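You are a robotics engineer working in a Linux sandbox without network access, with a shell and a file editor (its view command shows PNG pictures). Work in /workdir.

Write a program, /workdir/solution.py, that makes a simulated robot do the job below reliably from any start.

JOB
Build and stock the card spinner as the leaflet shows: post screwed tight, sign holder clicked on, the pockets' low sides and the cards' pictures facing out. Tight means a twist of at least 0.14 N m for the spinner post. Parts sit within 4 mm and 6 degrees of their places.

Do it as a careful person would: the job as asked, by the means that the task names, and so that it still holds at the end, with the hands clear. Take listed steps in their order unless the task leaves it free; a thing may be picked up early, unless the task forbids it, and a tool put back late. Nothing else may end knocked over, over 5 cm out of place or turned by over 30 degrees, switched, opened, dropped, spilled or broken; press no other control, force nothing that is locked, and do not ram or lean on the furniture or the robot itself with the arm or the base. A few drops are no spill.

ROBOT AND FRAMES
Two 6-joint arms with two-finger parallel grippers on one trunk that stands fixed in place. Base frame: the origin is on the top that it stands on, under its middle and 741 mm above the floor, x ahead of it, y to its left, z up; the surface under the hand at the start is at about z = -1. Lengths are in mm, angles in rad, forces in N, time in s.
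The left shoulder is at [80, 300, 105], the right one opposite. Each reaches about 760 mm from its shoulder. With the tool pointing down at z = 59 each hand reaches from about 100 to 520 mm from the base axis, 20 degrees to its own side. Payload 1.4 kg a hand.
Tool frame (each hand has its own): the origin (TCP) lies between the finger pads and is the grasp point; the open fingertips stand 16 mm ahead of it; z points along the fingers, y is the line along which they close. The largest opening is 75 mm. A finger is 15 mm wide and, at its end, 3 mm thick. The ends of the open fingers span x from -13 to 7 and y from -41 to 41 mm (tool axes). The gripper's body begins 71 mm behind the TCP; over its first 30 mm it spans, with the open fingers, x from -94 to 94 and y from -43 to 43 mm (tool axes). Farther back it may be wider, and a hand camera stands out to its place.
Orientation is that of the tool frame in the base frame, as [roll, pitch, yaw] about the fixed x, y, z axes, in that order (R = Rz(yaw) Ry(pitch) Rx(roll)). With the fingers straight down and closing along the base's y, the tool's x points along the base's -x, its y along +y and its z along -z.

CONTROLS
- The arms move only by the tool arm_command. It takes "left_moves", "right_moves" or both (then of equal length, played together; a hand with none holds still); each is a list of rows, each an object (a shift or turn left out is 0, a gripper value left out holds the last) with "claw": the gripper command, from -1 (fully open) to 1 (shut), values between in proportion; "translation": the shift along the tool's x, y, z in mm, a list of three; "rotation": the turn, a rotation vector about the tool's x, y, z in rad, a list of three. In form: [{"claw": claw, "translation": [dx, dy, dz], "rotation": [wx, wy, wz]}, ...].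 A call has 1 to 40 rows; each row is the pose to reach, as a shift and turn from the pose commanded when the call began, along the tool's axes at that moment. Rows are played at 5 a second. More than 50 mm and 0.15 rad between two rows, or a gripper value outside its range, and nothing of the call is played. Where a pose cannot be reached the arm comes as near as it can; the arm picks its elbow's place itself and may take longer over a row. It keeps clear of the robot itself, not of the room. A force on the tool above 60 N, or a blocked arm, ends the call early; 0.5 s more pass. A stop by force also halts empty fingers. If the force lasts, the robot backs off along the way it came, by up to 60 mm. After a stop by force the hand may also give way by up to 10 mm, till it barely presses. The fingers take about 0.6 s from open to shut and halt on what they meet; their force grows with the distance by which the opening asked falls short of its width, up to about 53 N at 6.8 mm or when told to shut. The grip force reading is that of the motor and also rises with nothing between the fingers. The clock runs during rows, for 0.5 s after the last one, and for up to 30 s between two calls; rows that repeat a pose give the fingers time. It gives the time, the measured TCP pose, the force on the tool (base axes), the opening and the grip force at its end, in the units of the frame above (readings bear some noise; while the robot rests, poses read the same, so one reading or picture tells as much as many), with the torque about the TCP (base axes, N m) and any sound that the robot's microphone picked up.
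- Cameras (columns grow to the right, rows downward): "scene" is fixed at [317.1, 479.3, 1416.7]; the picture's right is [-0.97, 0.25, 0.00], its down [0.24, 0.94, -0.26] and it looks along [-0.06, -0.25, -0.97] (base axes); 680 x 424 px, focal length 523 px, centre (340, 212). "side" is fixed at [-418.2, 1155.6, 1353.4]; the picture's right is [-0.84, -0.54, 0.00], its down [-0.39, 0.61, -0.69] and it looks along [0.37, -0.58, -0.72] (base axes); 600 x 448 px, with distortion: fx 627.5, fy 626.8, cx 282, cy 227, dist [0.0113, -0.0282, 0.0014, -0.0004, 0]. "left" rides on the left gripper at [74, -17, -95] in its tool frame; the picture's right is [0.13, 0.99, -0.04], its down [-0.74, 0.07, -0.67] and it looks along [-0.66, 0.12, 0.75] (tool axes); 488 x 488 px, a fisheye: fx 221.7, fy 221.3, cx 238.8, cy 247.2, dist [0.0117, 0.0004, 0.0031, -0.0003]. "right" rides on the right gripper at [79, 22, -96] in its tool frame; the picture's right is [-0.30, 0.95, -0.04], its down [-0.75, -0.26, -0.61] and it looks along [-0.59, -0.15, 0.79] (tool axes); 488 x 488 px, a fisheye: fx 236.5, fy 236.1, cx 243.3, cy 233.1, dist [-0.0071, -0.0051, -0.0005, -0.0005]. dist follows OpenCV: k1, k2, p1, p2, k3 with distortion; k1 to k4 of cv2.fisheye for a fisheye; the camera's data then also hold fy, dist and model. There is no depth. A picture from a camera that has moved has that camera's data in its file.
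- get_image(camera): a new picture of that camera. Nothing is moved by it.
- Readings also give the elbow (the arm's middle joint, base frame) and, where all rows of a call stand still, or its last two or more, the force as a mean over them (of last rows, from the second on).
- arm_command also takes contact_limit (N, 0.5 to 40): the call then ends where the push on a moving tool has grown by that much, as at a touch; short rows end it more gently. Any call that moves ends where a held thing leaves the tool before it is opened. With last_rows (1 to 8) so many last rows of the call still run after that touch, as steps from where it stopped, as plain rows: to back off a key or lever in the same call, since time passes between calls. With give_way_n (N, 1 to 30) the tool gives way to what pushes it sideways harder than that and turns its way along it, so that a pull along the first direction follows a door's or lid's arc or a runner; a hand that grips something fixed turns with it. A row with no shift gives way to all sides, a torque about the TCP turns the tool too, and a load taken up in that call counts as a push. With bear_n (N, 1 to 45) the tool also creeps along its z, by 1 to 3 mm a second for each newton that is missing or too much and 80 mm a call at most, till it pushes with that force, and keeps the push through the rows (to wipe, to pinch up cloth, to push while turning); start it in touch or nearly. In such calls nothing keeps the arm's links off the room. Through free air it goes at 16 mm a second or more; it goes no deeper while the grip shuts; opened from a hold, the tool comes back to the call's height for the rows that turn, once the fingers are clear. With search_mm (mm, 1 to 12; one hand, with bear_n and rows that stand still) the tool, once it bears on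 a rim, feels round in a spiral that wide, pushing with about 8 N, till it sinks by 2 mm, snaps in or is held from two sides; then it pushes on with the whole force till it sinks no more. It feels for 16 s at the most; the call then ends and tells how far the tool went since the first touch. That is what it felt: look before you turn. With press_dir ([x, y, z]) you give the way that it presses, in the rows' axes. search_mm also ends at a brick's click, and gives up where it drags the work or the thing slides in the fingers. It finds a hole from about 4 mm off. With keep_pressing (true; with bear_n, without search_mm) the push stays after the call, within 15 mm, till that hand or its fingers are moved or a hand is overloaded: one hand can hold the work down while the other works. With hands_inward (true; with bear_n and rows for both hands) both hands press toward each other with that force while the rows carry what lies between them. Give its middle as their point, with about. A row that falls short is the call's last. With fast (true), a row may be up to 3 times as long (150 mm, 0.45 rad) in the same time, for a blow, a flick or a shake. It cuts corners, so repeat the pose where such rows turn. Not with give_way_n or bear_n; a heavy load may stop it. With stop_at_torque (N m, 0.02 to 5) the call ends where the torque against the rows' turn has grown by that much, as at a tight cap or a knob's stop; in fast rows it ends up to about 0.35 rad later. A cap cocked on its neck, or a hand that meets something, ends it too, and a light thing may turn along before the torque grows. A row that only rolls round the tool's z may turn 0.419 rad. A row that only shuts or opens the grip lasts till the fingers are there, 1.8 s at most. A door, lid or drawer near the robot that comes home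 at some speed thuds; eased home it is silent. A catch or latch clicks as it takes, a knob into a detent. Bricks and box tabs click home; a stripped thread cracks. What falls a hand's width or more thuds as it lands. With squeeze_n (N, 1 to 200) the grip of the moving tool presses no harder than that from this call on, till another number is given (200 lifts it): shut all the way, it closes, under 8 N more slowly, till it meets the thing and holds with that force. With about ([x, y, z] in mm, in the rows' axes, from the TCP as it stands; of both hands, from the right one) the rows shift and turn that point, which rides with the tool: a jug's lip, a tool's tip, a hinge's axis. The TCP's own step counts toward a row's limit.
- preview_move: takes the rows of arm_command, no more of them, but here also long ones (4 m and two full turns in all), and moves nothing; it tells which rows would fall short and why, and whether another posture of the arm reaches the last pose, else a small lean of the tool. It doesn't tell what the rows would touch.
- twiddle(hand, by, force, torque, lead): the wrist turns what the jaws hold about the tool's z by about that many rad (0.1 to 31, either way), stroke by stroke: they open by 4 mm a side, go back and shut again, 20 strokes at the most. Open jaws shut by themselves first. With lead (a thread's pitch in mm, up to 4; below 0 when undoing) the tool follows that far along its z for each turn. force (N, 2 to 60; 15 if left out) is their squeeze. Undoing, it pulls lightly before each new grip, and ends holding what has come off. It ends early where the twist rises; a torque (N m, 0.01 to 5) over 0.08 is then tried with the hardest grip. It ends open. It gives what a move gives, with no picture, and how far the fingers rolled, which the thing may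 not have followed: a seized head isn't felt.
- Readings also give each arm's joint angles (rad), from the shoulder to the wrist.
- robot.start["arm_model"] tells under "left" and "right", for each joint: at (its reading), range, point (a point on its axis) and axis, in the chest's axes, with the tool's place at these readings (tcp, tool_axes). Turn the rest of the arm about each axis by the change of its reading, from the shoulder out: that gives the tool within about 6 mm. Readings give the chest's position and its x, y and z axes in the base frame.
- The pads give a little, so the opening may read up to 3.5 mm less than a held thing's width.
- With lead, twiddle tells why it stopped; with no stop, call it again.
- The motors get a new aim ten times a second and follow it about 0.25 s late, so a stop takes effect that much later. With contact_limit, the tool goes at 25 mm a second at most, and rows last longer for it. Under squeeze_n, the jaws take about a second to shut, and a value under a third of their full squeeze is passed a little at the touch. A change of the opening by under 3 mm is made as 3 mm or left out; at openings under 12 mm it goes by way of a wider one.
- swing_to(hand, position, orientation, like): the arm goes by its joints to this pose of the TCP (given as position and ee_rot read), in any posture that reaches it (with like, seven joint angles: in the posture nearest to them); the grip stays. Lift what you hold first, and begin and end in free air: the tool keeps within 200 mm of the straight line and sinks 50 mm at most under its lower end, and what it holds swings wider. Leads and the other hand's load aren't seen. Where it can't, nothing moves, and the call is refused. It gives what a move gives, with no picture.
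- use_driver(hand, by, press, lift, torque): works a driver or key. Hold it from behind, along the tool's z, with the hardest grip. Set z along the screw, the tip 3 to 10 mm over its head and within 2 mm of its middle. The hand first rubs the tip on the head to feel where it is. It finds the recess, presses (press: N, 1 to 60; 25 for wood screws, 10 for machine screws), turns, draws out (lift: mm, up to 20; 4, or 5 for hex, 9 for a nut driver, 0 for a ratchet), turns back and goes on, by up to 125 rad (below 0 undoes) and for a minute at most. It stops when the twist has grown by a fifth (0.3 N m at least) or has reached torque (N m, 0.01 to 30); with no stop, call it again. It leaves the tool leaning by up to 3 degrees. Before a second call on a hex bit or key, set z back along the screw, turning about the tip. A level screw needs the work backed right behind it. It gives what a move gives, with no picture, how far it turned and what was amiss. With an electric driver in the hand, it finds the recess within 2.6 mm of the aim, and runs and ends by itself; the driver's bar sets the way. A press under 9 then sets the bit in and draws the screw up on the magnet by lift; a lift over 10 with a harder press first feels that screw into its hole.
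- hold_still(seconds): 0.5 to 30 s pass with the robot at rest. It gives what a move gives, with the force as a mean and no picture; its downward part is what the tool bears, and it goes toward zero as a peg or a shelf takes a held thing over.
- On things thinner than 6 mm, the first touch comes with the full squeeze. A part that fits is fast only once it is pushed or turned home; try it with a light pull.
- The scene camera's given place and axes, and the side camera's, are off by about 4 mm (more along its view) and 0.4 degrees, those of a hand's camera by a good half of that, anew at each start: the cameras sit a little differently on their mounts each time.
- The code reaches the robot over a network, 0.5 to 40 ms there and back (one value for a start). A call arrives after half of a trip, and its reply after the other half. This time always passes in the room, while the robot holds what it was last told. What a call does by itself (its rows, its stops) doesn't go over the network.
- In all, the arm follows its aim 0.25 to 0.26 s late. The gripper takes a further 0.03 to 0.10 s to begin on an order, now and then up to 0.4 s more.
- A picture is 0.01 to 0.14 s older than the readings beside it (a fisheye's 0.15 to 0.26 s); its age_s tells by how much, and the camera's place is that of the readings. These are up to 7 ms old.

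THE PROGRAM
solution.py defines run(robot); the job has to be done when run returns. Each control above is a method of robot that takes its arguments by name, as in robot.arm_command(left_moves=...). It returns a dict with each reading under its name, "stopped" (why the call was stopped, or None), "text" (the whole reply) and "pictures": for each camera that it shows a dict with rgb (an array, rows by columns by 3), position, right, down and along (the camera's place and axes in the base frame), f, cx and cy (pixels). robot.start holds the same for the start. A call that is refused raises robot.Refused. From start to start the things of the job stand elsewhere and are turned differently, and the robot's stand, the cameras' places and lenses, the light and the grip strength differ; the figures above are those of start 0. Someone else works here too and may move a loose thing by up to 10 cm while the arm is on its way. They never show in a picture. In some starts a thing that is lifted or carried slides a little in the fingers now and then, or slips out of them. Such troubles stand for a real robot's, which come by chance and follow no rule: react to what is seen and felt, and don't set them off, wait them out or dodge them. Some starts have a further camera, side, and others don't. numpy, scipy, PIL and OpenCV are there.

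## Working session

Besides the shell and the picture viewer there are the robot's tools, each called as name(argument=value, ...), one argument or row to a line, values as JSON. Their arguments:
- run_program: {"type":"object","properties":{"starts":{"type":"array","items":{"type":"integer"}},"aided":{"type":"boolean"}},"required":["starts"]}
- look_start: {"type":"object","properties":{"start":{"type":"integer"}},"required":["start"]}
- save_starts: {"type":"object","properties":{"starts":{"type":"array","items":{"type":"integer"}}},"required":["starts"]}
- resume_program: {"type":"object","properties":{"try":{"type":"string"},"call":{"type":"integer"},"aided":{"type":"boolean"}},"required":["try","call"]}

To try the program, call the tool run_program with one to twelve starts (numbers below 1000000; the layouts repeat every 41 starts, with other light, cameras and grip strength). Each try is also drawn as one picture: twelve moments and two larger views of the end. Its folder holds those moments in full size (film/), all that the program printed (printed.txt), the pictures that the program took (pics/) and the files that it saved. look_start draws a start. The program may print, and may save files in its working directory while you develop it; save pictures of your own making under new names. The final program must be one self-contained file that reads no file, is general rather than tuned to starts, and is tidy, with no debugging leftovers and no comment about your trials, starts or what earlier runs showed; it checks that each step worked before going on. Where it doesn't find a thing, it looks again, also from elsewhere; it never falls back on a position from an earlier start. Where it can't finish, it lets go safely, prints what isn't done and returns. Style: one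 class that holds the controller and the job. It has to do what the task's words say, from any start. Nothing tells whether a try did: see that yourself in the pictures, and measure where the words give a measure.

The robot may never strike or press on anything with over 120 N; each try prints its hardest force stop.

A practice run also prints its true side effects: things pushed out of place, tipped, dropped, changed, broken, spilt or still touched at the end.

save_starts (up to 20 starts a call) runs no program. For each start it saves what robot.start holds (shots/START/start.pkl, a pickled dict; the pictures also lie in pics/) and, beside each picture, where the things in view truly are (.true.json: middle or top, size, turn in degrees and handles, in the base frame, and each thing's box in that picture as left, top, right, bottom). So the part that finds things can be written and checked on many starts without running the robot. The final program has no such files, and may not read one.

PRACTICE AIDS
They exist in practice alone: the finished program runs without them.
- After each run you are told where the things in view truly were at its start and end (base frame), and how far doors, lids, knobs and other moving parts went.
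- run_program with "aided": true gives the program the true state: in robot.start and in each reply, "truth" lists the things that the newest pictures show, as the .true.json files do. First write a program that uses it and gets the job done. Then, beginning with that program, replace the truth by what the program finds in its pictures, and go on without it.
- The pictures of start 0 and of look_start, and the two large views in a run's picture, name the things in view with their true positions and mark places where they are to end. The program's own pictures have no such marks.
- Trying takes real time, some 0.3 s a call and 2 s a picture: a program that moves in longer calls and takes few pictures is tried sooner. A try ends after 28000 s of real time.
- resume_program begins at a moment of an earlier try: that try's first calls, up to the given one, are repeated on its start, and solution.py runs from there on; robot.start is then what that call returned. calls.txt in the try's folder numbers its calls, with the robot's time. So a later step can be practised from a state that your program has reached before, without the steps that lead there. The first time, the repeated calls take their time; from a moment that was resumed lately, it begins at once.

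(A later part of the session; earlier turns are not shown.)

```bash
cd /workdir && cat src/o_plan.py src/d_parts.py
```

```text
    # ------------------------------------------------------------------------ keeping clear

    def bodies(self, *but):
        return [(thing.kind.shape, thing.pose) for thing in self.things
                if not any(thing is other for other in but)]

    def balls(self, hand, joints, gap):
        """The middles and radii of balls that fill an arm, and of points on what it holds."""
        arm = self.arms[hand]
        bent = joints + self.sag(hand, joints)
        middles, radii = arm_balls(hand, bent + arm.error.joints, gap, arm.mount)
        load = np.zeros((0, 3))
        if arm.held:
            load = apply(true_pose(hand, bent, arm.error) @ arm.in_hand, arm.held.kind.shape.edges[::3, :3])
        return np.vstack([apply(arm.error.root, middles), load]), np.r_[radii, np.zeros(len(load))]

    def space_of(self, hand):
        """The balls that fill a resting arm."""
        arm = self.arms[hand]
        if arm.space[0] is not arm.aim:
            middles, radii = self.balls(hand, arm.aim, OPEN)
            arm.space = arm.aim, middles[(radii > 6) | (radii == 0)], radii[(radii > 6) | (radii == 0)]
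        return arm.space[1:]

    def clearance(self, hand, joints, gap=None, touching=()):
        """The least distance from an arm and its load to all else. The fingers and the load may
        meet the things that they are touching."""
        arm = self.arms[hand]
        middles, radii = self.balls(hand, joints, arm.gap if gap is None else gap)
        first_finger = np.count_nonzero(radii) - 2 * len(FINGER_BALLS)
        index = np.arange(len(radii))
        bulky, outer = index < first_finger, index >= LINK_BALLS
        local = apply(inverse(self.zone.pose), middles[2:])[:, :2]
        others, their_radii = self.space_of(OTHER[hand])
        own = np.vstack([middles[:4], ARM_ROOT[hand] - 30 * UP, ARM_ROOT[hand] - 70 * UP])
        gaps = [(middles[:, 2] - radii - self.floor - np.where(bulky, 25, -25))[2:],
                np.minimum(local - self.zone.low, self.zone.high - local).min(1) - radii[2:],
                norm(middles[:, :2]) - radii - 75,
                self.clutter.query(middles, distance_upper_bound=100)[0] - radii - 14,
                (cdist(middles, others) - their_radii).min(1) - radii - 30,
                cdist(middles[outer], own).min(1) - radii[outer] - 58]
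        for each in self.things:
            shape, local = each.kind.shape, apply(inverse(each.pose), middles)
            near = norm(local - shape.middle) < shape.reach + radii + 30
            if any(each is touched for touched in touching):
                near &= bulky
            if each is not arm.held and near.any():
                gaps.append(distance_to(shape, local[near]) - radii[near])
        self.why = int(np.argmin([each.min() for each in gaps]))  #D
        return min(each.min() for each in gaps)

    def route(self, hand, goal):
        """Postures by which an arm gets to a goal, clear of everything."""
        start = self.arms[hand].aim
        ends = [(forward(hand, joints)[:3, 3], self.clearance(hand, joints)) for joints in (start, goal)]

        def clear(a, b, margin):
            count = int(abs(a - b).max() / 0.025) + 2
            for joints in self.rng.permutation(np.linspace(a, b, count)):
                place = forward(hand, joints)[:3, 3]
                need = min([margin] + [min(room, 6) - 2 + norm(place - end) / 10 for end, room in ends])
                if self.clearance(hand, joints) < need:
                    return False
            return True

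        def escapes(joints):
            pose = forward(hand, joints)
            ways = [shift(z=up) @ pose @ shift(z=-back) for up, back in ((40, 0), (0, 50), (60, 40), (120, 0))]
            ways = [np.minimum(solve(hand, way), JOINT_HIGH) for way in ways]
            ways += [joints - [0, lift, bend, 0, 0, 0] for lift, bend in ((0.15, 0.1), (0.3, 0), (0.3, 0.25))]
            ways += [np.r_[joints[0], PARKED[1:4], joints[4:]], np.r_[joints[0], PARKED[1:]]]
            ways += list(joints + self.rng.normal(size=(8, 6)) * 0.2 - [0, 0.2, 0, 0, 0, 0])
            return [way for way in ways if joint_room(way) >= 0]

        for margin in (25, 15, 7):
            if clear(start, goal, margin):
                return [goal]
            outs, ins = ([end] + [way for way in escapes(end) if clear(end, way, margin)]
                         for end in (start, goal))
            pairs = sorted(itertools.product(outs, ins),
                           key=lambda pair: norm(np.diff([start, *pair, goal], axis=0)).sum())
            for out, back in pairs:
                if clear(out, back, margin):
                    return [way for way in (out, back) if way is not start and way is not goal] + [goal]
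        return None

    def travel(self, hand, goal, gap=None):
        """Goes to a posture by a clear route; tells whether it got there."""
        arm, postures = self.arms[hand], self.route(hand, goal)
        plog('route', hand, postures and len(postures), goal)  #D
        arm.bias = np.zeros(3)
        return bool(postures) and self.follow(hand, postures, 0.7 if arm.held else 1.0, gap=gap)

    def berth(self, hand):
        """An arm's raised posture, swung as far aside as there is room."""
        postures = [(PARKED + [swing, 0, 0, 0, 0, 0]) * MIRROR[hand] for swing in (0.9, 0.6, 0.3)]
        return next((joints for joints in postures if self.clearance(hand, joints, OPEN) > 28), PARKED)

    def park(self, hand):
        """Takes an arm up and out of the way."""
        berth = self.berth(hand)
        if norm(self.arms[hand].aim - berth) > 0.05:
            self.travel(hand, berth)

    # ------------------------------------------------------------------------ finding the parts

    def viewpoints(self, hand, points, distance, bodies, avoid=(), height=0.8):
        """Postures from which a hand's camera sees points, the best first: near the distance and
        the height (an angle), and from other directions than the eyes to avoid."""
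        target, mount, options = np.mean(points, 0), self.arms[hand].mount, []
        lows, highs = (0.8, -np.pi, 0.2, -0.6, -0.2, -0.9), (2.4, np.pi, 1.45, 0.6, 0.25, 0.9)
        for far, yaw, rise, pan, tilt, roll in self.rng.uniform(lows, highs, (2500, 6)):
            look = hand_pose(target, yaw, np.pi / 2 - rise) @ shift(z=-far * distance)
            tool = look @ turn(2, roll) @ turn(0, 0.6 * pan) @ turn(1, 0.22 + tilt) @ shift(*-mount[:3, 3])
            joints = self.motors(hand, tool)
            if joint_room(joints) > 0.02:
                apart = min([1.1] + [norm(unit(eye - target) + look[:3, 2]) for eye in avoid])
                options.append((abs(np.log(far)) + 0.5 * abs(rise - height) - apart, joints, look[:3, 3]))
        other = self.arms[OTHER[hand]]
        bodies = bodies + arm_bodies(OTHER[hand], other.aim + other.error.joints, other.gap, other.error.root)
        clear = ((cost + 2 * hidden(points, eye, bodies).mean(), joints)
                 for cost, joints, eye in sorted(options, key=FIRST) if self.clearance(hand, joints, OPEN) > 30)
        return [joints for _, joints in sorted(itertools.islice(clear, 80), key=FIRST)]

    def aim_camera(self, hand, points, distance, bodies=(), avoid=(), height=0.8):
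        """Moves a hand's camera to see points; tells whether it could."""
        postures = self.viewpoints(hand, points, distance, list(bodies), avoid, height)
        return any(self.travel(hand, joints, OPEN) for joints in postures[:3])

    def views_around(self, hand, place, count, distance=230):
        views = []
        for _ in range(count):
            if self.aim_camera(hand, place[None], distance, avoid=[view.pose[:3, 3] for view in views]):
                views.append(self.look(hand))
        return views

    def nearer_hand(self, place):
        return min(HANDS, key=lambda hand: norm(place - ARM_ROOT[hand]))

    def seek(self, name, views, bodies, centre=(300, 0), extent=(330, 820), growth=0.0):
        """The fit of the likeliest thing of a kind in the views, if there is one."""
        kind, best, best_score = self.kinds[name], None, 0.17
        spread = [3, 3, 5, 0, 0, 0.08 * (len(kind.yaws) * len(kind.turns) > 1), growth]
        for pose, response in likely_poses(views, kind, bodies, np.r_[centre, self.floor + 4], extent):
            for angle in kind.turns:
                found = fit(views, kind.shape, pose @ turn(2, angle), spread, bodies)
                if found.share * np.sqrt(response) > best_score and found.share > 0.3:
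                    best, best_score = found, found.share * np.sqrt(response)
        plog('seek', name, best and (best.pose[:3, 3], round(heading(best.pose) / DEG), round(float(best.share), 2)), best_score)  #D
        return best

    def discover(self, name, views, **options):
        """Adds the thing of a kind that the views show; takes further views if they show none."""
        for attempt in range(3):
            found = self.seek(name, views, self.bodies(), **options)
            if found:
                self.resize(found.growth)
                return self.add(name, found.pose)
            for hand in HANDS:
                for posture in OVERLOOKS[attempt::3]:
                    self.follow(hand, [REST, (0.7 * posture + 0.3 * REST) * MIRROR[hand]])
                    views.append(self.look(hand))
                self.follow(hand, [REST])
        raise RuntimeError(f"the {name} was not found")

    def add(self, name, pose, on=None):
        self.things.append(SimpleNamespace(kind=self.kinds[name], pose=pose, on=on))
        return self.things[-1]

    def resize(self, growth):
        if abs(growth) > 1e-4:
            self.size *= 1 + growth
            self.kinds = kit(self.size)
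            for thing in self.things:
                thing.kind = self.kinds[thing.kind.name]

    def relocate(self, thing, pose):
        """Gives a thing a new pose; what sits on it goes along."""
        for other in self.things:
            if other.on is thing:
                self.relocate(other, pose @ inverse(thing.pose) @ other.pose)
        thing.pose = pose

    def measure(self, thing, views, spread, poses=None, pivot=None):
        """The best fit of a thing in the nearest views, starting from its pose or from several."""
        views = sorted(views, key=lambda view: norm(view.pose[:3, 3] - thing.pose[:3, 3]))[:14]
        found = [fit(views, thing.kind.shape, pose, spread, self.bodies(thing), pivot)
                 for pose in poses or [thing.pose]]
        dev_fit(self, thing, views, spread, found, pivot)  #D
        return max(found, key=lambda each: each.share)

    def mark_bounds(self, cloud):
        """Notes the clutter around the parts, and the zone that the arms keep to, clear of walls."""
        cloud = cloud[cloud[:, 2] > self.floor + 28]
        for shape, pose in self.bodies():
            cloud = cloud[distance_to(shape, apply(inverse(pose), cloud)) > 22]
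        self.clutter = KDTree(cloud)
        back = inverse(self.rack.pose)
        corners = np.vstack([apply(back @ pose, shape.corners) for shape, pose in self.bodies()])[:, :2]
        arms = np.vstack([apply(back, self.balls(hand, joints, OPEN)[0][:LINK_BALLS])
                          for hand in HANDS for joints in (REST, PARKED)])[:, :2]
        self.zone = SimpleNamespace(pose=self.rack.pose,
                                    low=np.minimum(corners.min(0) - [400, 290], arms.min(0) - 95),
                                    high=np.maximum(corners.max(0) + [200, 290], arms.max(0) + 95))

    def survey(self):
        """Calibrates the arms and finds all the parts, first from afar and then from near by."""
        views = self.overlook()
        cloud = self.calibrate(views)
        self.turntable = self.discover("turntable", views, growth=0.04)
        self.foot = self.discover("foot", views)
        self.floor = self.foot.pose[2, 3]
        self.rack = self.discover("full rack", views)
        if (inverse(self.rack.pose) @ self.foot.pose)[1, 3] < 0:    # its cards stand away from the foot
            self.rack.pose = self.rack.pose @ turn(2, np.pi)
        self.post = self.discover("post", views)
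        self.mark_bounds(cloud)
        sights = [self.post.pose[:3, 3], self.foot.pose[:3, 3], apply(self.rack.pose, [0, CARD_ROW / 2, 0])]
        self.floor += 70    # till the low parts are known too
        for hand in HANDS:
            for place in sights:
                far = norm(place - ARM_ROOT[hand])
                count = 3 if hand == self.nearer_hand(place) else 2 if far < 650 else 1
                views += self.views_around(hand, place + 40 * UP, count)
            self.park(hand)
        cloud = self.calibrate(views)
        self.resize(self.measure(self.turntable, views, [3, 3, 3, 0, 0, 0.02, 0.01]).growth)
        for thing in self.things:
            thing.pose = self.measure(thing, views, [3, 3, 3, 0, 0, 0.02, 0]).pose
        self.floor = self.foot.pose[2, 3]
        self.holder, self.bearing, self.sign = (self.discover(name, views)
                                                for name in ("holder", "bearing", "sign"))
        self.board = SimpleNamespace(kind=SimpleNamespace(name="board"), pose=self.turntable.pose, on=None)
        self.take_stock(views)
        self.mark_bounds(cloud)

    def take_stock(self, views):
        """Measures each pocket and card in the rack, and which way it faces."""
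        self.rack.kind = self.kinds["rack"]
        self.pockets, self.cards = (
            [self.add(name, self.rack.pose @ shift(*self.size * np.array([x, y, RACK])), self.rack)
             for x in RACK_PLACES] for name, y in (("pocket", 0), ("card", CARD_ROW)))
        for card in self.cards * 2:
            stand = upright(card.pose[:3, 3], heading(self.rack.pose))
            leans = [stand @ turn(1, angle * DEG) for angle in (-4, 0, 4)]
            card.pose = self.measure(card, views, [1, 1, 0.3, 0, 0.02, 0.01, 0], leans).pose
        for pocket in self.pockets:
            ways = [pocket.pose, pocket.pose @ turn(2, np.pi)]
            pocket.pose = self.measure(pocket, views, [0.7, 0.7, 0.3, 0, 0, 0.01, 0], ways).pose
        for card in self.cards:
            self.find_picture(card, views)

    def find_picture(self, card, views):
        """Turns a card's pose so that it faces the way that its printed side does."""
        across, up = np.meshgrid(np.linspace(-24, 24, 33), np.linspace(CARD - 31, CARD - 5, 19))
        patch, votes = apply(card.pose, self.size * np.dstack([0 * up, across, up])), 0.0
        for view in views:
            way = view.pose[:3, 3] - patch.mean((0, 1))
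            facing = unit(way) @ card.pose[:3, 0]
            seen, darkness = print_seen(view, patch, self.bodies(card))
            weight = seen ** 2 * max(0, abs(facing) - 0.15) * (250 / max(norm(way), 200)) ** 4
            votes += weight * np.sign(facing) * np.log(np.clip(darkness / 0.018, 0.4, 4))
        plog('picture', votes)  #D
        card.pose = card.pose @ turn(2, np.pi * (votes < 0))


# ---------------------------------------------------------------------------- the parts

# The kit's measures at size 1; its true size is found from the turntable. Each part's frame lies
# in the middle of its underside. The low side of a pocket and the picture of a card face along x.
COLLAR, SPINDLE, STUD = 20.0, 73.0, 85.0
BEARING, DISC, HUB = 10.0, 15.5, 38.0
SLOT_CIRCLE, SLOT_STEP = 78.1, 72 * DEG
POST_SHOULDER, POST, THREAD = 107.5, 115.5, 5.4
HOLDER, SOCKET = 29.2, 15.5
TAB, POCKET_FLOOR, LOW_WALL, HIGH_WALL = 11.0, 3.3, 33.0, 63.0
CARD = 119.5
RACK, RACK_PLACES, CARD_ROW = 17.0, 46.6 * np.arange(-2, 3), -113.3


def kit(size):
    """The kinds of parts: their shapes, and by what colour, section and turns they are found."""
    slot = frame((-5.2, 5.2), (-21, 21), 0)
    slots = [turn(2, i * SLOT_STEP) @ shift(SLOT_CIRCLE, 0, DISC) for i in range(5)]
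    ovals = [moved(shift(x, 0, 42) @ np.diag([1, 37, 21, 1]) @ turn(1, np.pi / 2), rim(1, 0, 60))
             for x in (-1.7, 1.7)]
    rack = box((-116.5, 116.5), (-171.3, 61.7), (0, RACK))
    shapes = {
        "foot": shape_of([drum(65.2, 0, 8.2), drum(23.3, 13.7, COLLAR, 19.1), drum(6.7, COLLAR, SPINDLE),
                          drum(2.3, SPINDLE, STUD), hull(drum(64, 8, 13.5, 23).corners)]),
        "bearing": shape_of([drum(19.1, 0, BEARING)], [rim(7.6, BEARING - 1)]),
        "turntable": shape_of([drum(100.4, 0, DISC), drum(18.6, DISC, HUB - 0.4)],
                              [moved(pose, slot) for pose in slots] + [rim(6.8, HUB - 0.4)]),
        "post": shape_of([drum(11.3, 0, 3), drum(11.3, 3, 7, 7.5), drum(7.5, 7, POST_SHOULDER),
                          drum(5.8, POST_SHOULDER, POST)]),
        "holder": shape_of([drum(13.3, 0, 25), drum(13.3, 25, HOLDER, 12)], [rim(4.5, HOLDER - 1.5)]),
        "sign": shape_of([hull(np.vstack(ovals)[::2, :3], ovals), drum(4, 0, 24)]),
        "pocket": shape_of([box((-6.3, -3.1), (-48.3, 48.3), (0, HIGH_WALL)),
                            box((-3.1, 6.3), (-48.3, 48.3), (0, LOW_WALL)),
                            box((-4, 4), (-19.5, 19.5), (-TAB, 0))],
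                           [frame((-3.1, 3.1), (-45.1, 45.1), LOW_WALL)]),
        "card": shape_of([box((-1.5, 1.5), (-43.7, 43.7), (0, CARD))]),
        "stocked card": shape_of([hull(np.vstack([frame((-4, 2), (-43.7, 43.7), 0),    # all that it sways through
                                                  frame((-1.5, 14), (-43.7, 43.7), CARD)])[:, :3])]),
        "rack": shape_of([rack], [moved(shift(x, 0, RACK), slot) for x in RACK_PLACES]),
        "full rack": shape_of([rack] + [box((x - 5, x + 5), (-48.3, 48.3), (RACK, RACK + HIGH_WALL))
                                        for x in RACK_PLACES]
                              + [hull(box((x - 2, x + 2), (CARD_ROW - 44, CARD_ROW + 44),
                                          (RACK, RACK + CARD)).corners) for x in RACK_PLACES]),
    }
    any_way, one_way, two_ways = np.arange(-90, 90, 6) * DEG, [0.0], [0.0, np.pi]
    # The colour, the section that has it, the yaws of that section, the turns that leave the
    # section alike, and the mass (kg).
    traits = {
        "foot": ("white", [drum(62, 5, 9)], one_way, one_way, 0.8),
        "bearing": ("steel", [drum(17, 8, 10)], one_way, one_way, 0.05),
        "turntable": ("pink", [drum(17, 28, 32)], one_way, np.arange(4) * SLOT_STEP / 4, 0.25),
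        "post": ("brass", [drum(6, 73, 77)], one_way, one_way, 0.12),
        "holder": ("pink", [drum(12, 16, 20)], one_way, one_way, 0.01),
        "sign": ("white", [box((-1, 1), (-32, 32), (40, 44))], any_way, one_way, 0.01),
        "pocket": ("teal", [box((-4, 4), (-46, 46), (23, 27))], any_way, two_ways, 0.04),
        "card": ("white", [box((-1, 1), (-41, 41), (88, 92))], any_way, one_way, 0.01),
        "stocked card": (None, [rack], any_way, one_way, 0.01),
        "rack": (None, [rack], any_way, one_way, 0.5),
        "full rack": ("teal", [box((x - 3, x + 3), (-46, 46), (62, 66)) for x in RACK_PLACES],
                      any_way, two_ways, 0.8),
    }
    kinds = {name: SimpleNamespace(name=name, shape=scaled(shapes[name], size), colour=colour,
                                   section=scaled(shape_of(section), size), yaws=yaws, turns=turns,
                                   weight=9.81 * mass * size ** 3)
             for name, (colour, section, yaws, turns, mass) in traits.items()}
    # Where the pads may go, how thick the part is there, the turns that leave it alike for the
    # fingers, their squeeze (N), and how far it rises till it is free.
    all_ways = np.arange(0, 360, 15) * DEG
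    holds = {
        "bearing": ([(0, 0, 11 / size)], 38.2, all_ways, 40, 20),
        "turntable": ([(0, 0, 29)], 37.2, all_ways, 200, 25),
        "post": ([(0, 0, 70), (0, 0, 88)], 15.0, all_ways, 200, 30),
        "holder": ([(0, 0, 19)], 26.6, all_ways, 200, 25),
        "sign": ([(0, 0, 46)], 3.4, two_ways, 30, 25),
        "pocket": ([(-4.7, y, 49) for y in (0, -17, 17, -34, 34)], 3.2, one_way, 40, 25),
        "card": ([(0, y, CARD - z) for y in (0, -24, 24) for z in (18, 38)], 3.0, one_way, 25, 22),
        "stocked card": ([(5, 0, CARD - 18)], 3.0, one_way, 25, 22),
    }
    for name, (pads, thickness, alike, squeeze, rise) in holds.items():
        grips = [hand_pose(size * np.array(pad), yaw * DEG, pitch * DEG) @ shift(z=-PAD) for pad in pads
                 for yaw in ((90, -90) if alike is one_way else (90,)) for pitch in range(-40, 73, 8)]
        vars(kinds[name]).update(grips=grips, thickness=size * thickness, alike=alike, squeeze=squeeze,
                                 opening=size * thickness + (17 if thickness > 6 else 14), rise=rise)
    kinds["stocked card"].opening += 12
    # The part that it sits on, its poses there, and how deep it goes in.
    seats = {
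        "bearing": ("foot", [upright(COLLAR * UP, yaw) for yaw in all_ways], STUD - COLLAR),
        "turntable": ("foot", [upright((COLLAR + BEARING) * UP, yaw) for yaw in all_ways],
                      STUD - COLLAR - BEARING),
        "post": ("foot", [upright((SPINDLE + THREAD) * UP, yaw) for yaw in all_ways], STUD - SPINDLE - THREAD),
        "holder": ("post", [upright(POST_SHOULDER * UP, yaw) for yaw in all_ways], POST - POST_SHOULDER),
        "sign": ("holder", [upright((HOLDER - SOCKET) * UP, yaw) for yaw in all_ways], SOCKET),
        "pocket": ("turntable", slots, TAB),
        "card": ("pocket", [shift(1.0, 0, POCKET_FLOOR) @ turn(1, -3 * DEG)], LOW_WALL - POCKET_FLOOR),
    }
    for name, (host, poses, depth) in seats.items():
        vars(kinds[name]).update(host=host, depth=size * depth, stand_off=6.0 * (name == "card"),
                                 seats=[shift(*(size - 1) * pose[:3, 3]) @ pose for pose in poses],
                                 on_spindle=name in ("bearing", "turntable"))
    return kinds
```

```bash
cd /workdir && cat src/c_fit.py src/y_dev.py; cat build.sh; cat exp/e10.py exp/e9.py; cat dev/ed.py
```

```text
# ---------------------------------------------------------------------------- fitting

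def pixels_of(view, points):
    return project(view.lens, apply(inverse(view.pose), points))


def sample(image, pixels):
    """The image's values at an array of pixels."""
    flat = pixels.reshape(-1, 2).astype(np.float32)
    rows = np.resize(flat, (len(flat) // 512 + 1, 512, 2))
    values = cv2.remap(image, rows, None, cv2.INTER_LINEAR)
    return values.reshape(-1, *image.shape[2:])[:len(flat)].reshape(pixels.shape[:-1] + image.shape[2:])


def prepare(view):
    """Adds to a view the tones that edges are sought in, and where it shows anything."""
    view.tones = cv2.GaussianBlur(np.log(view.rgb.astype(np.float32) + 30), (0, 0), 0.6)
    rows, columns = np.indices(view.rgb.shape[:2])
    off_centre = norm(np.dstack([columns, rows]) - view.lens.centre)
    lit = np.percentile(off_centre[cv2.medianBlur(view.rgb, 5).max(2) > 25], 99.9) - 9
    view.shown = cv2.erode(np.float32(off_centre < lit), np.ones((7, 7)), borderValue=0)
    return view


def in_sight(view, points, bodies):
    seen = sample(view.shown, pixels_of(view, points)) > 0.5
    seen[seen] = ~hidden(points[seen], view.pose[:3, 3], view.robot + bodies)
    return seen


def distinct_edges(view, shape, pose, bodies):
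    """The visible outline of a posed shape, less the creases that blur into its silhouette."""
    eye = view.pose[:3, 3]
    edges = moved(pose, outline(shape, apply(inverse(pose), eye)))
    edges = edges[in_sight(view, edges[:, :3], bodies + [(shape, pose)])]
    sights = edges[:, :3] - eye
    across = unit(np.cross(sights, edges[:, 3:]))

    def flanked(by):
        return np.all([hidden(eye + 2 * (sights + side * by * across), eye, [(shape, pose)])
                       for side in (-1, 1)], 0)

    return edges[~flanked(0.3) | flanked(2.2 * norm(sights)[:, None] / view.lens.focal[0])]


def find_edges(view, shape, pose, bodies, span):
    """The picture's strongest edges within a span (mm) across the outline of a posed shape.

    For each point of the outline it gives the point, its shift in the picture per mm that it
    moves, and the edges' offsets (pixels) and strengths."""
    edges = distinct_edges(view, shape, pose, bodies)
    pixels = pixels_of(view, edges[:, :3])
    slopes = pixels_of(view, edges[:, None, :3] + np.eye(3)) - pixels[:, None]
    along = unit(np.einsum("ni,nij->nj", edges[:, 3:], slopes))
    across = along[:, ::-1] * [1, -1]
    slopes = np.einsum("nij,nj->ni", slopes, across)
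    reach = min(3 + np.ceil(span * norm(slopes).max(initial=0)), 30)
    steps = np.arange(-reach - 1, reach + 1.1, 0.5)
    lines = pixels[:, None] + steps[:, None] * across[:, None]
    tones = sum(sample(view.tones, lines + side * along[:, None]) for side in (-1, 0, 1)) / 3
    change = tones[:, 2:] - tones[:, :-2]
    grey = change.mean(2)
    change = np.hypot(grey, 1.5 * norm(change - grey[..., None]))
    before, at, after = change[:, :-2], change[:, 1:-1], change[:, 2:]
    peaks = at * (at > before) * (at >= after) * (sample(view.shown, lines[:, 2:-2]) > 0.5)
    offsets = steps[2:-2] + np.clip(0.25 * (after - before) / (2 * at - before - after + 1e-9), -1, 1)
    strengths = peaks ** 2 / (peaks ** 2 + 0.035 ** 2)
    best = np.argsort(-strengths * (1 - 0.3 * abs(offsets) / reach), axis=1)[:, :5]
    return (edges[:, :3], slopes, np.take_along_axis(offsets, best, 1),
            np.take_along_axis(strengths, best, 1))


def fit(views, shape, pose, spread, bodies=(), pivot=None, within=np.inf):
    """Moves a shape onto its edges in the views.

    The spread tells how far it may shift and turn, in the frame of the pivot (its own, if none is
    given), and grow; only edges within a distance of the pivot count. The result holds the pose,
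    the growth, and the share of the outline that lies on edges."""
    spread, total, rng = np.maximum(spread, 1e-6), np.zeros(7), np.random.default_rng(0)
    start, bodies = pose if pivot is None else pivot, list(bodies)
    axes, local = start[:3, :3], inverse(start) @ pose
    span = 2 * (spread[:3].max() + spread[3:].max() * shape.reach / 2)
    for width in (1.0, 0.4, 0.15, 0.0, 0.0):
        found = [find_edges(view, shape, pose, bodies, width * span + abs(total[6]) * shape.reach)
                 for view in views]
        found = [np.concatenate(each) for each in zip(*found)]
        points, slopes, offsets, strengths = (each[norm(found[0] - start[:3, 3]) < within] for each in found)
        levers, slopes = (points - apply(start, total[:3])) @ axes, slopes @ axes
        jacobian = np.hstack([slopes, np.cross(levers, slopes), (levers * slopes).sum(1)[:, None]])
        offsets = offsets - jacobian[:, 6:] * total[6]
        blur = np.maximum(0.8, 0.3 * width * norm(jacobian * spread))[:, None]
        step = np.zeros(7)
        if width:
            some = rng.permutation(len(points))[:500]
            tries = np.vstack([step, rng.normal(size=(500, 7)) * spread * width])
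            misses = ((tries @ jacobian[some].T)[..., None] - offsets[some]) / blur[some]
            scores = (strengths[some] / (1 + misses ** 2)).max(2).sum(1)
            step = tries[np.argmax(scores * (1 - 0.004 * norm((total + tries) / spread) ** 2))]
        for tolerance in np.geomspace(1.3, 0.7, 6):
            misses = offsets - (jacobian @ step)[:, None]
            weights = strengths * np.exp(-0.5 * (misses / (tolerance * blur)) ** 2)
            share = weights.max(1).sum() / (len(points) + 1)
            weights *= strengths / (weights.sum(1)[:, None] + 0.15) / (2 * blur) ** 2
            normal = jacobian.T * weights.sum(1) @ jacobian + np.diag(spread ** -2)
            step = step + np.linalg.solve(normal, jacobian.T @ (weights * misses).sum(1)
                                          - (total + step) / spread ** 2)
        total = total + step
        pose = start @ to_pose(total) @ local
    return SimpleNamespace(pose=pose, growth=total[6], share=share, count=len(points), change=total)


# ---------------------------------------------------------------------------- finding

def ramp(values, zero, one):
    return np.clip((values - zero) / (one - zero), 0, 1)


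def colour_map(view, colour):
    """How well each pixel has a colour, with the hand's own dark grey fingers as the standard."""
    rgb = cv2.GaussianBlur(view.rgb.astype(np.float32), (0, 0), 0.8) + 2
    tones = np.log(rgb / sample(rgb, view.finger_pixels).mean(0))
    light, red, blue = tones.mean(2), tones[..., 0] - tones[..., 1], tones[..., 2] - tones[..., 1]
    if colour == "pink":
        return ramp(red, 0.18, 0.3) * ramp(blue, 0.03, 0.12)
    if colour == "teal":
        return ramp(red, -0.32, -0.48)
    if colour == "brass":
        return ramp(blue, -0.35, -0.6) * ramp(red, 0.08, 0.22)
    grey = ramp(np.hypot(red, blue - 0.03), 0.15, 0.08)
    grey = grey * ramp(light, 0.5, 0.85) if colour == "white" else grey
    return cv2.morphologyEx(grey, cv2.MORPH_CLOSE, np.ones((5, 5)))


def unhidden(view):
    """Where a view shows the room and not the robot."""
    if not hasattr(view, "room"):
        rows, columns = np.mgrid[2:view.shown.shape[0]:4, 2:view.shown.shape[1]:4]
        far = apply(view.pose, 900 * sight_lines(view.lens, np.c_[columns.ravel(), rows.ravel()]))
        free = np.float32(~hidden(far, view.pose[:3, 3], view.robot)).reshape(rows.shape)
        view.room = view.shown * cv2.resize(cv2.erode(free, np.ones((3, 3))), view.shown.shape[::-1])
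    return view.room


def colour_agreement(views, colour, points):
    """How far the views agree that points have a colour."""
    votes, voters = 0.0, 0.4
    for view in views:
        pixels = pixels_of(view, points)
        weight = sample(unhidden(view), pixels) * np.minimum(400 / norm(points - view.pose[:3, 3]), 1) ** 2
        votes, voters = votes + weight * sample(colour_map(view, colour), pixels), voters + weight
    return np.float32(votes / voters)


def likely_poses(views, kind, bodies, centre, extent):
    """Poses where a kind's section has its colour and the space around has not, and how clearly."""
    cell, section = 3.0, kind.section
    xs, ys = (np.arange(centre[i] - extent[i], centre[i] + extent[i], cell) for i in (0, 1))
    points = np.dstack(np.meshgrid(xs, ys, centre[2] + section.middle[2], indexing="ij"))
    agreement = colour_agreement(views, kind.colour, points) ** 2
    steps = cell * np.arange(-int(section.reach / cell) - 10, int(section.reach / cell) + 11)
    around = np.dstack(np.meshgrid(steps, steps, section.middle[2], indexing="ij"))

    def mean_over(region):
        return cv2.filter2D(agreement, -1, region / region.sum())

    responses = []
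    for yaw in kind.yaws:
        local = apply(turn(2, -yaw), around)
        distance = distance_to(section, local)
        sides = [mean_over((abs(distance - 22) < 6) & (side * local[..., i] > 0))
                 for i in (0, 1) for side in (-1, 1)]
        responses.append(mean_over(distance < 2) - np.max(sides, 0) - 0.5 * np.mean(sides, 0))
    response, poses = np.max(responses, 0), []
    least = max(0.4 * response.max(), 0.03)
    while response.max() > least and len(poses) < 4:
        best = np.unravel_index(response.argmax(), response.shape)
        if all(distance_to(shape, apply(inverse(pose), points[best])) > 4 for shape, pose in bodies):
            yaw = kind.yaws[np.argmax([each[best] for each in responses])]
            poses.append((upright(np.r_[points[best][:2], centre[2]], yaw), response[best]))
        response[norm(points - points[best]) < max(0.3 * section.reach, 20)] = 0
    return poses


def point_cloud(views, matches):
    """Places of the room that matched features agree on."""
    i, j, here, there = matches
    cameras = np.array([view.pose for view in views])
    a, b = (np.einsum("nij,nj->ni", cameras[k, :3, :3], ways) for k, ways in ((i, here), (j, there)))
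    normal, between = np.cross(a, b), cameras[j, :3, 3] - cameras[i, :3, 3]
    depths = (np.cross(between, b) * normal).sum(1) / (norm(normal) ** 2 + 1e-9)
    good = (abs(sight_line_misses(cameras, matches)[0]) < 0.004) & (norm(normal) > 0.15) & (depths > 80)
    for index, view in enumerate(views):
        good[i == index] &= sample(unhidden(view), project(view.lens, here[i == index])) > 0.5
    points = (cameras[i, :3, 3] + depths[:, None] * a)[good]
    return points[KDTree(points).query(points, k=[4])[0][:, 0] < 8]


def print_seen(view, patch, bodies):
    """How much of a flat patch (a grid of points) a view shows, and how dark its fine print is."""
    seen = in_sight(view, patch.reshape(-1, 3), bodies).reshape(patch.shape[:2])
    seen = cv2.erode(np.uint8(seen), np.ones((7, 7))) > 0
    marks = cv2.morphologyEx(sample(view.tones, pixels_of(view, patch)).mean(2), cv2.MORPH_BLACKHAT, np.ones((7, 1)))
    return seen.mean(), np.percentile(marks[seen], 90) if seen.any() else 0.0


import pickle, sys, traceback
np.set_printoptions(precision=2, suppress=True, linewidth=200)
DEV = SimpleNamespace(log=[], views=[], calls=0, truth={}, extra=[], n=0, miss=[])
def plog(*a):
    with open('trace.txt', 'a') as f: print(*[round(float(x), 2) if isinstance(x, (float, np.floating)) else x for x in a], file=f)
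def dev_call(self, h, n):
    d = self.reply; a = self.arms[h]; f = sys._getframe(1); names = []
    while f and len(names) < 3:
        if f.f_code.co_name not in ('play',): names.append(f.f_code.co_name)
        f = f.f_back
    ex = [l for l in d['text'].split('\n') if not l.startswith(('left_', 'right_', 'time_s', 'chest', 'left joints', 'right joints'))]
    tag = '<'.join(names[:2])
    if tag != 'glide<settle' or ex: plog(' ', DEV.calls, h[0], tag, n, self.tool(h)[:3, 3].round(1), 'lag', (a.read[:3, 3] - forward(h, a.aim)[:3, 3]).round(1), 'F', np.round(d[h + '_force']).astype(int), 'Tz', d[h + '_torque'][2], 'gap', d[h + '_finger_gap'], d[h + '_grip_force'], 't', d['time_s'], *ex)
    DEV.log.append((tag, h, a.aim.copy(), a.joints.copy(), {k: v for k, v in d.items() if k not in ('pictures', 'truth')}))
def dev_view(self, v):
    v.call = DEV.calls; v.truth = DEV.truth; DEV.views.append(v)
TRUE_NAMES = {'foot': 'spinner foot', 'bearing': 'thrust bearing', 'turntable': 'spinner turntable', 'post': 'spinner post', 'holder': 'sign holder', 'sign': 'oval sign', 'pocket': 'card pocket', 'card': 'sleeved greeting', 'stocked card': 'sleeved greeting'}
def dev_err(kind, pose, truth=None):
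    c = apply(pose, kind.shape.middle); T = [t for t in (truth or DEV.truth or []) if t['name'] == TRUE_NAMES.get(kind.name)]
    if not T: return ''
    t = min(T, key=lambda t: norm(c - t['centre']))
    y = {'pocket': 360, 'card': 360, 'sign': 180, 'turntable': 72}.get(kind.name)
    return 'err %s' % (c - t['centre']).round(1) + (' yaw %.0f' % wrap(heading(pose) / DEG + 90 - t['yaw'], y) if y else '') + ' tilt %.1f/%s' % (lean(pose) / DEG, t['tilt'])
def dev_fit(self, thing, views, spread, found, pivot):
    b = max(found, key=lambda f: f.share)
    plog('fit', len(DEV.extra), thing.kind.name, [v.call for v in views] if len(views) < 5 else len(views), 'share', np.array([f.share for f in found]), b.count, 'd', (b.change[:6] * [1, 1, 1, 57, 57, 57]).round(1), dev_err(thing.kind, b.pose, [t for v in views[:4] for t in v.truth or []]))
    DEV.extra.append(dict(name=thing.kind.name, calls=[v.call for v in views], spread=spread, pivot=pivot, start=thing.pose, pose=b.pose, size=self.size, others=[(t.kind.name, t.pose) for t in self.things if t is not thing]))
def dev_world(job):
    T = [t for v in DEV.views[-14:] for t in v.truth or []]
    for t in job.things: plog('  world', t.kind.name, t.pose[:3, 3].round(1), round(heading(t.pose) / DEG), dev_err(t.kind, t.pose, T))
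def dev_state(job, tag):
    plog('STATE', tag, DEV.calls)
    pickle.dump({k: v for k, v in vars(job).items() if k not in ('robot', 'reply')}, open('state_%s.pkl' % tag, 'wb'))
def dev_load(job, blob, calls):
    import base64, lzma; fresh = job.arms
    vars(job).update(pickle.loads(lzma.decompress(base64.b64decode(blob)))); DEV.calls = calls
    job.kinds = kit(job.size)
    for h, a in job.arms.items(): vars(a).update({**vars(fresh[h]), **vars(a)})
    job.note(job.robot.start)
    for t in job.things: t.kind = job.kinds[t.kind]; t.pose = to_pose(to_vector(t.pose))
class Spy:
    def __init__(self, robot): self.r = robot; self.start = robot.start; self.Refused = robot.Refused
    def __getattr__(self, name):
        def f(**k):
            r = getattr(self.r, name)(**k); DEV.calls += 1
            if name == 'get_image': DEV.truth = r.get('truth')
            return r
        return f
def dev_save(job):
    keep = ('hand', 'lens', 'mount', 'joints', 'stance', 'pose', 'call', 'truth')
    pickle.dump(dict(log=DEV.log, extra=DEV.extra, views=[{k: getattr(v, k) for k in keep} for v in DEV.views], err={h: a.error for h, a in job.arms.items()}), open('log.pkl', 'wb'))
def run(robot):
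    job = SpinnerJob(Spy(robot))
    try: experiment(job)
    except Exception: plog(traceback.format_exc()); print(traceback.format_exc().splitlines()[-1]); dev_state(job, 'fail'); dev_save(job); [job.look(h) for h in HANDS]
    dev_save(job)
def tr(name):
    return [(t['centre'], t['yaw'], t['tilt']) for t in DEV.truth or [] if t['name'] == TRUE_NAMES[name]]
def peek(job, *names):
    job.robot.get_image(camera='side' if 'side' in job.robot.start.get('pictures', {}) else 'scene')
    plog('TRUE', *[(n, tr(n)) for n in names])
#!/bin/bash
# build.sh experiment.py [run state] -> dev build ; build.sh -> final build
cd /workdir
if [ -n "$2" ]; then python3 dev/embed.py $2 $3; else echo > exp/blob.py; fi
if [ -n "$1" ]; then cat src/[a-w]_*.py src/y_dev.py exp/blob.py "$1" > solution.py; else cat src/[a-x]_*.py | grep -v '#D$' > solution.py; fi
python3 -m py_compile solution.py
def experiment(job):
    job.survey(); dev_world(job); dev_state(job, 'survey'); job.build()
def experiment(job):
    restore(job); z = job.size; job.post.on = job.foot
    job.board = SimpleNamespace(kind=SimpleNamespace(name="board"), pose=shift(300, 472, 4), on=None)
    job.build()

def sub(path, old, new, n=1):
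    path='/workdir/src/'+path if '/' not in path else path
    s=open(path).read(); assert s.count(old)>=1,(path,old); assert n==0 or s.count(old)==1,('many',old); open(path,'w').write(s.replace(old,new))
def method(path, name, new):
    """replaces a whole method"""
    import re
    path='/workdir/src/'+path; s=open(path).read()
    m=re.search(r'^    def %s\(.*?(?=^    def |^    # ----|^\S|\Z)'%name, s, re.S|re.M); assert m,name
    tail='\n' if s[m.end():] else ''
    open(path,'w').write(s[:m.start()]+(new.strip('\n')+'\n'+tail if new.strip() else '')+s[m.end():])
```

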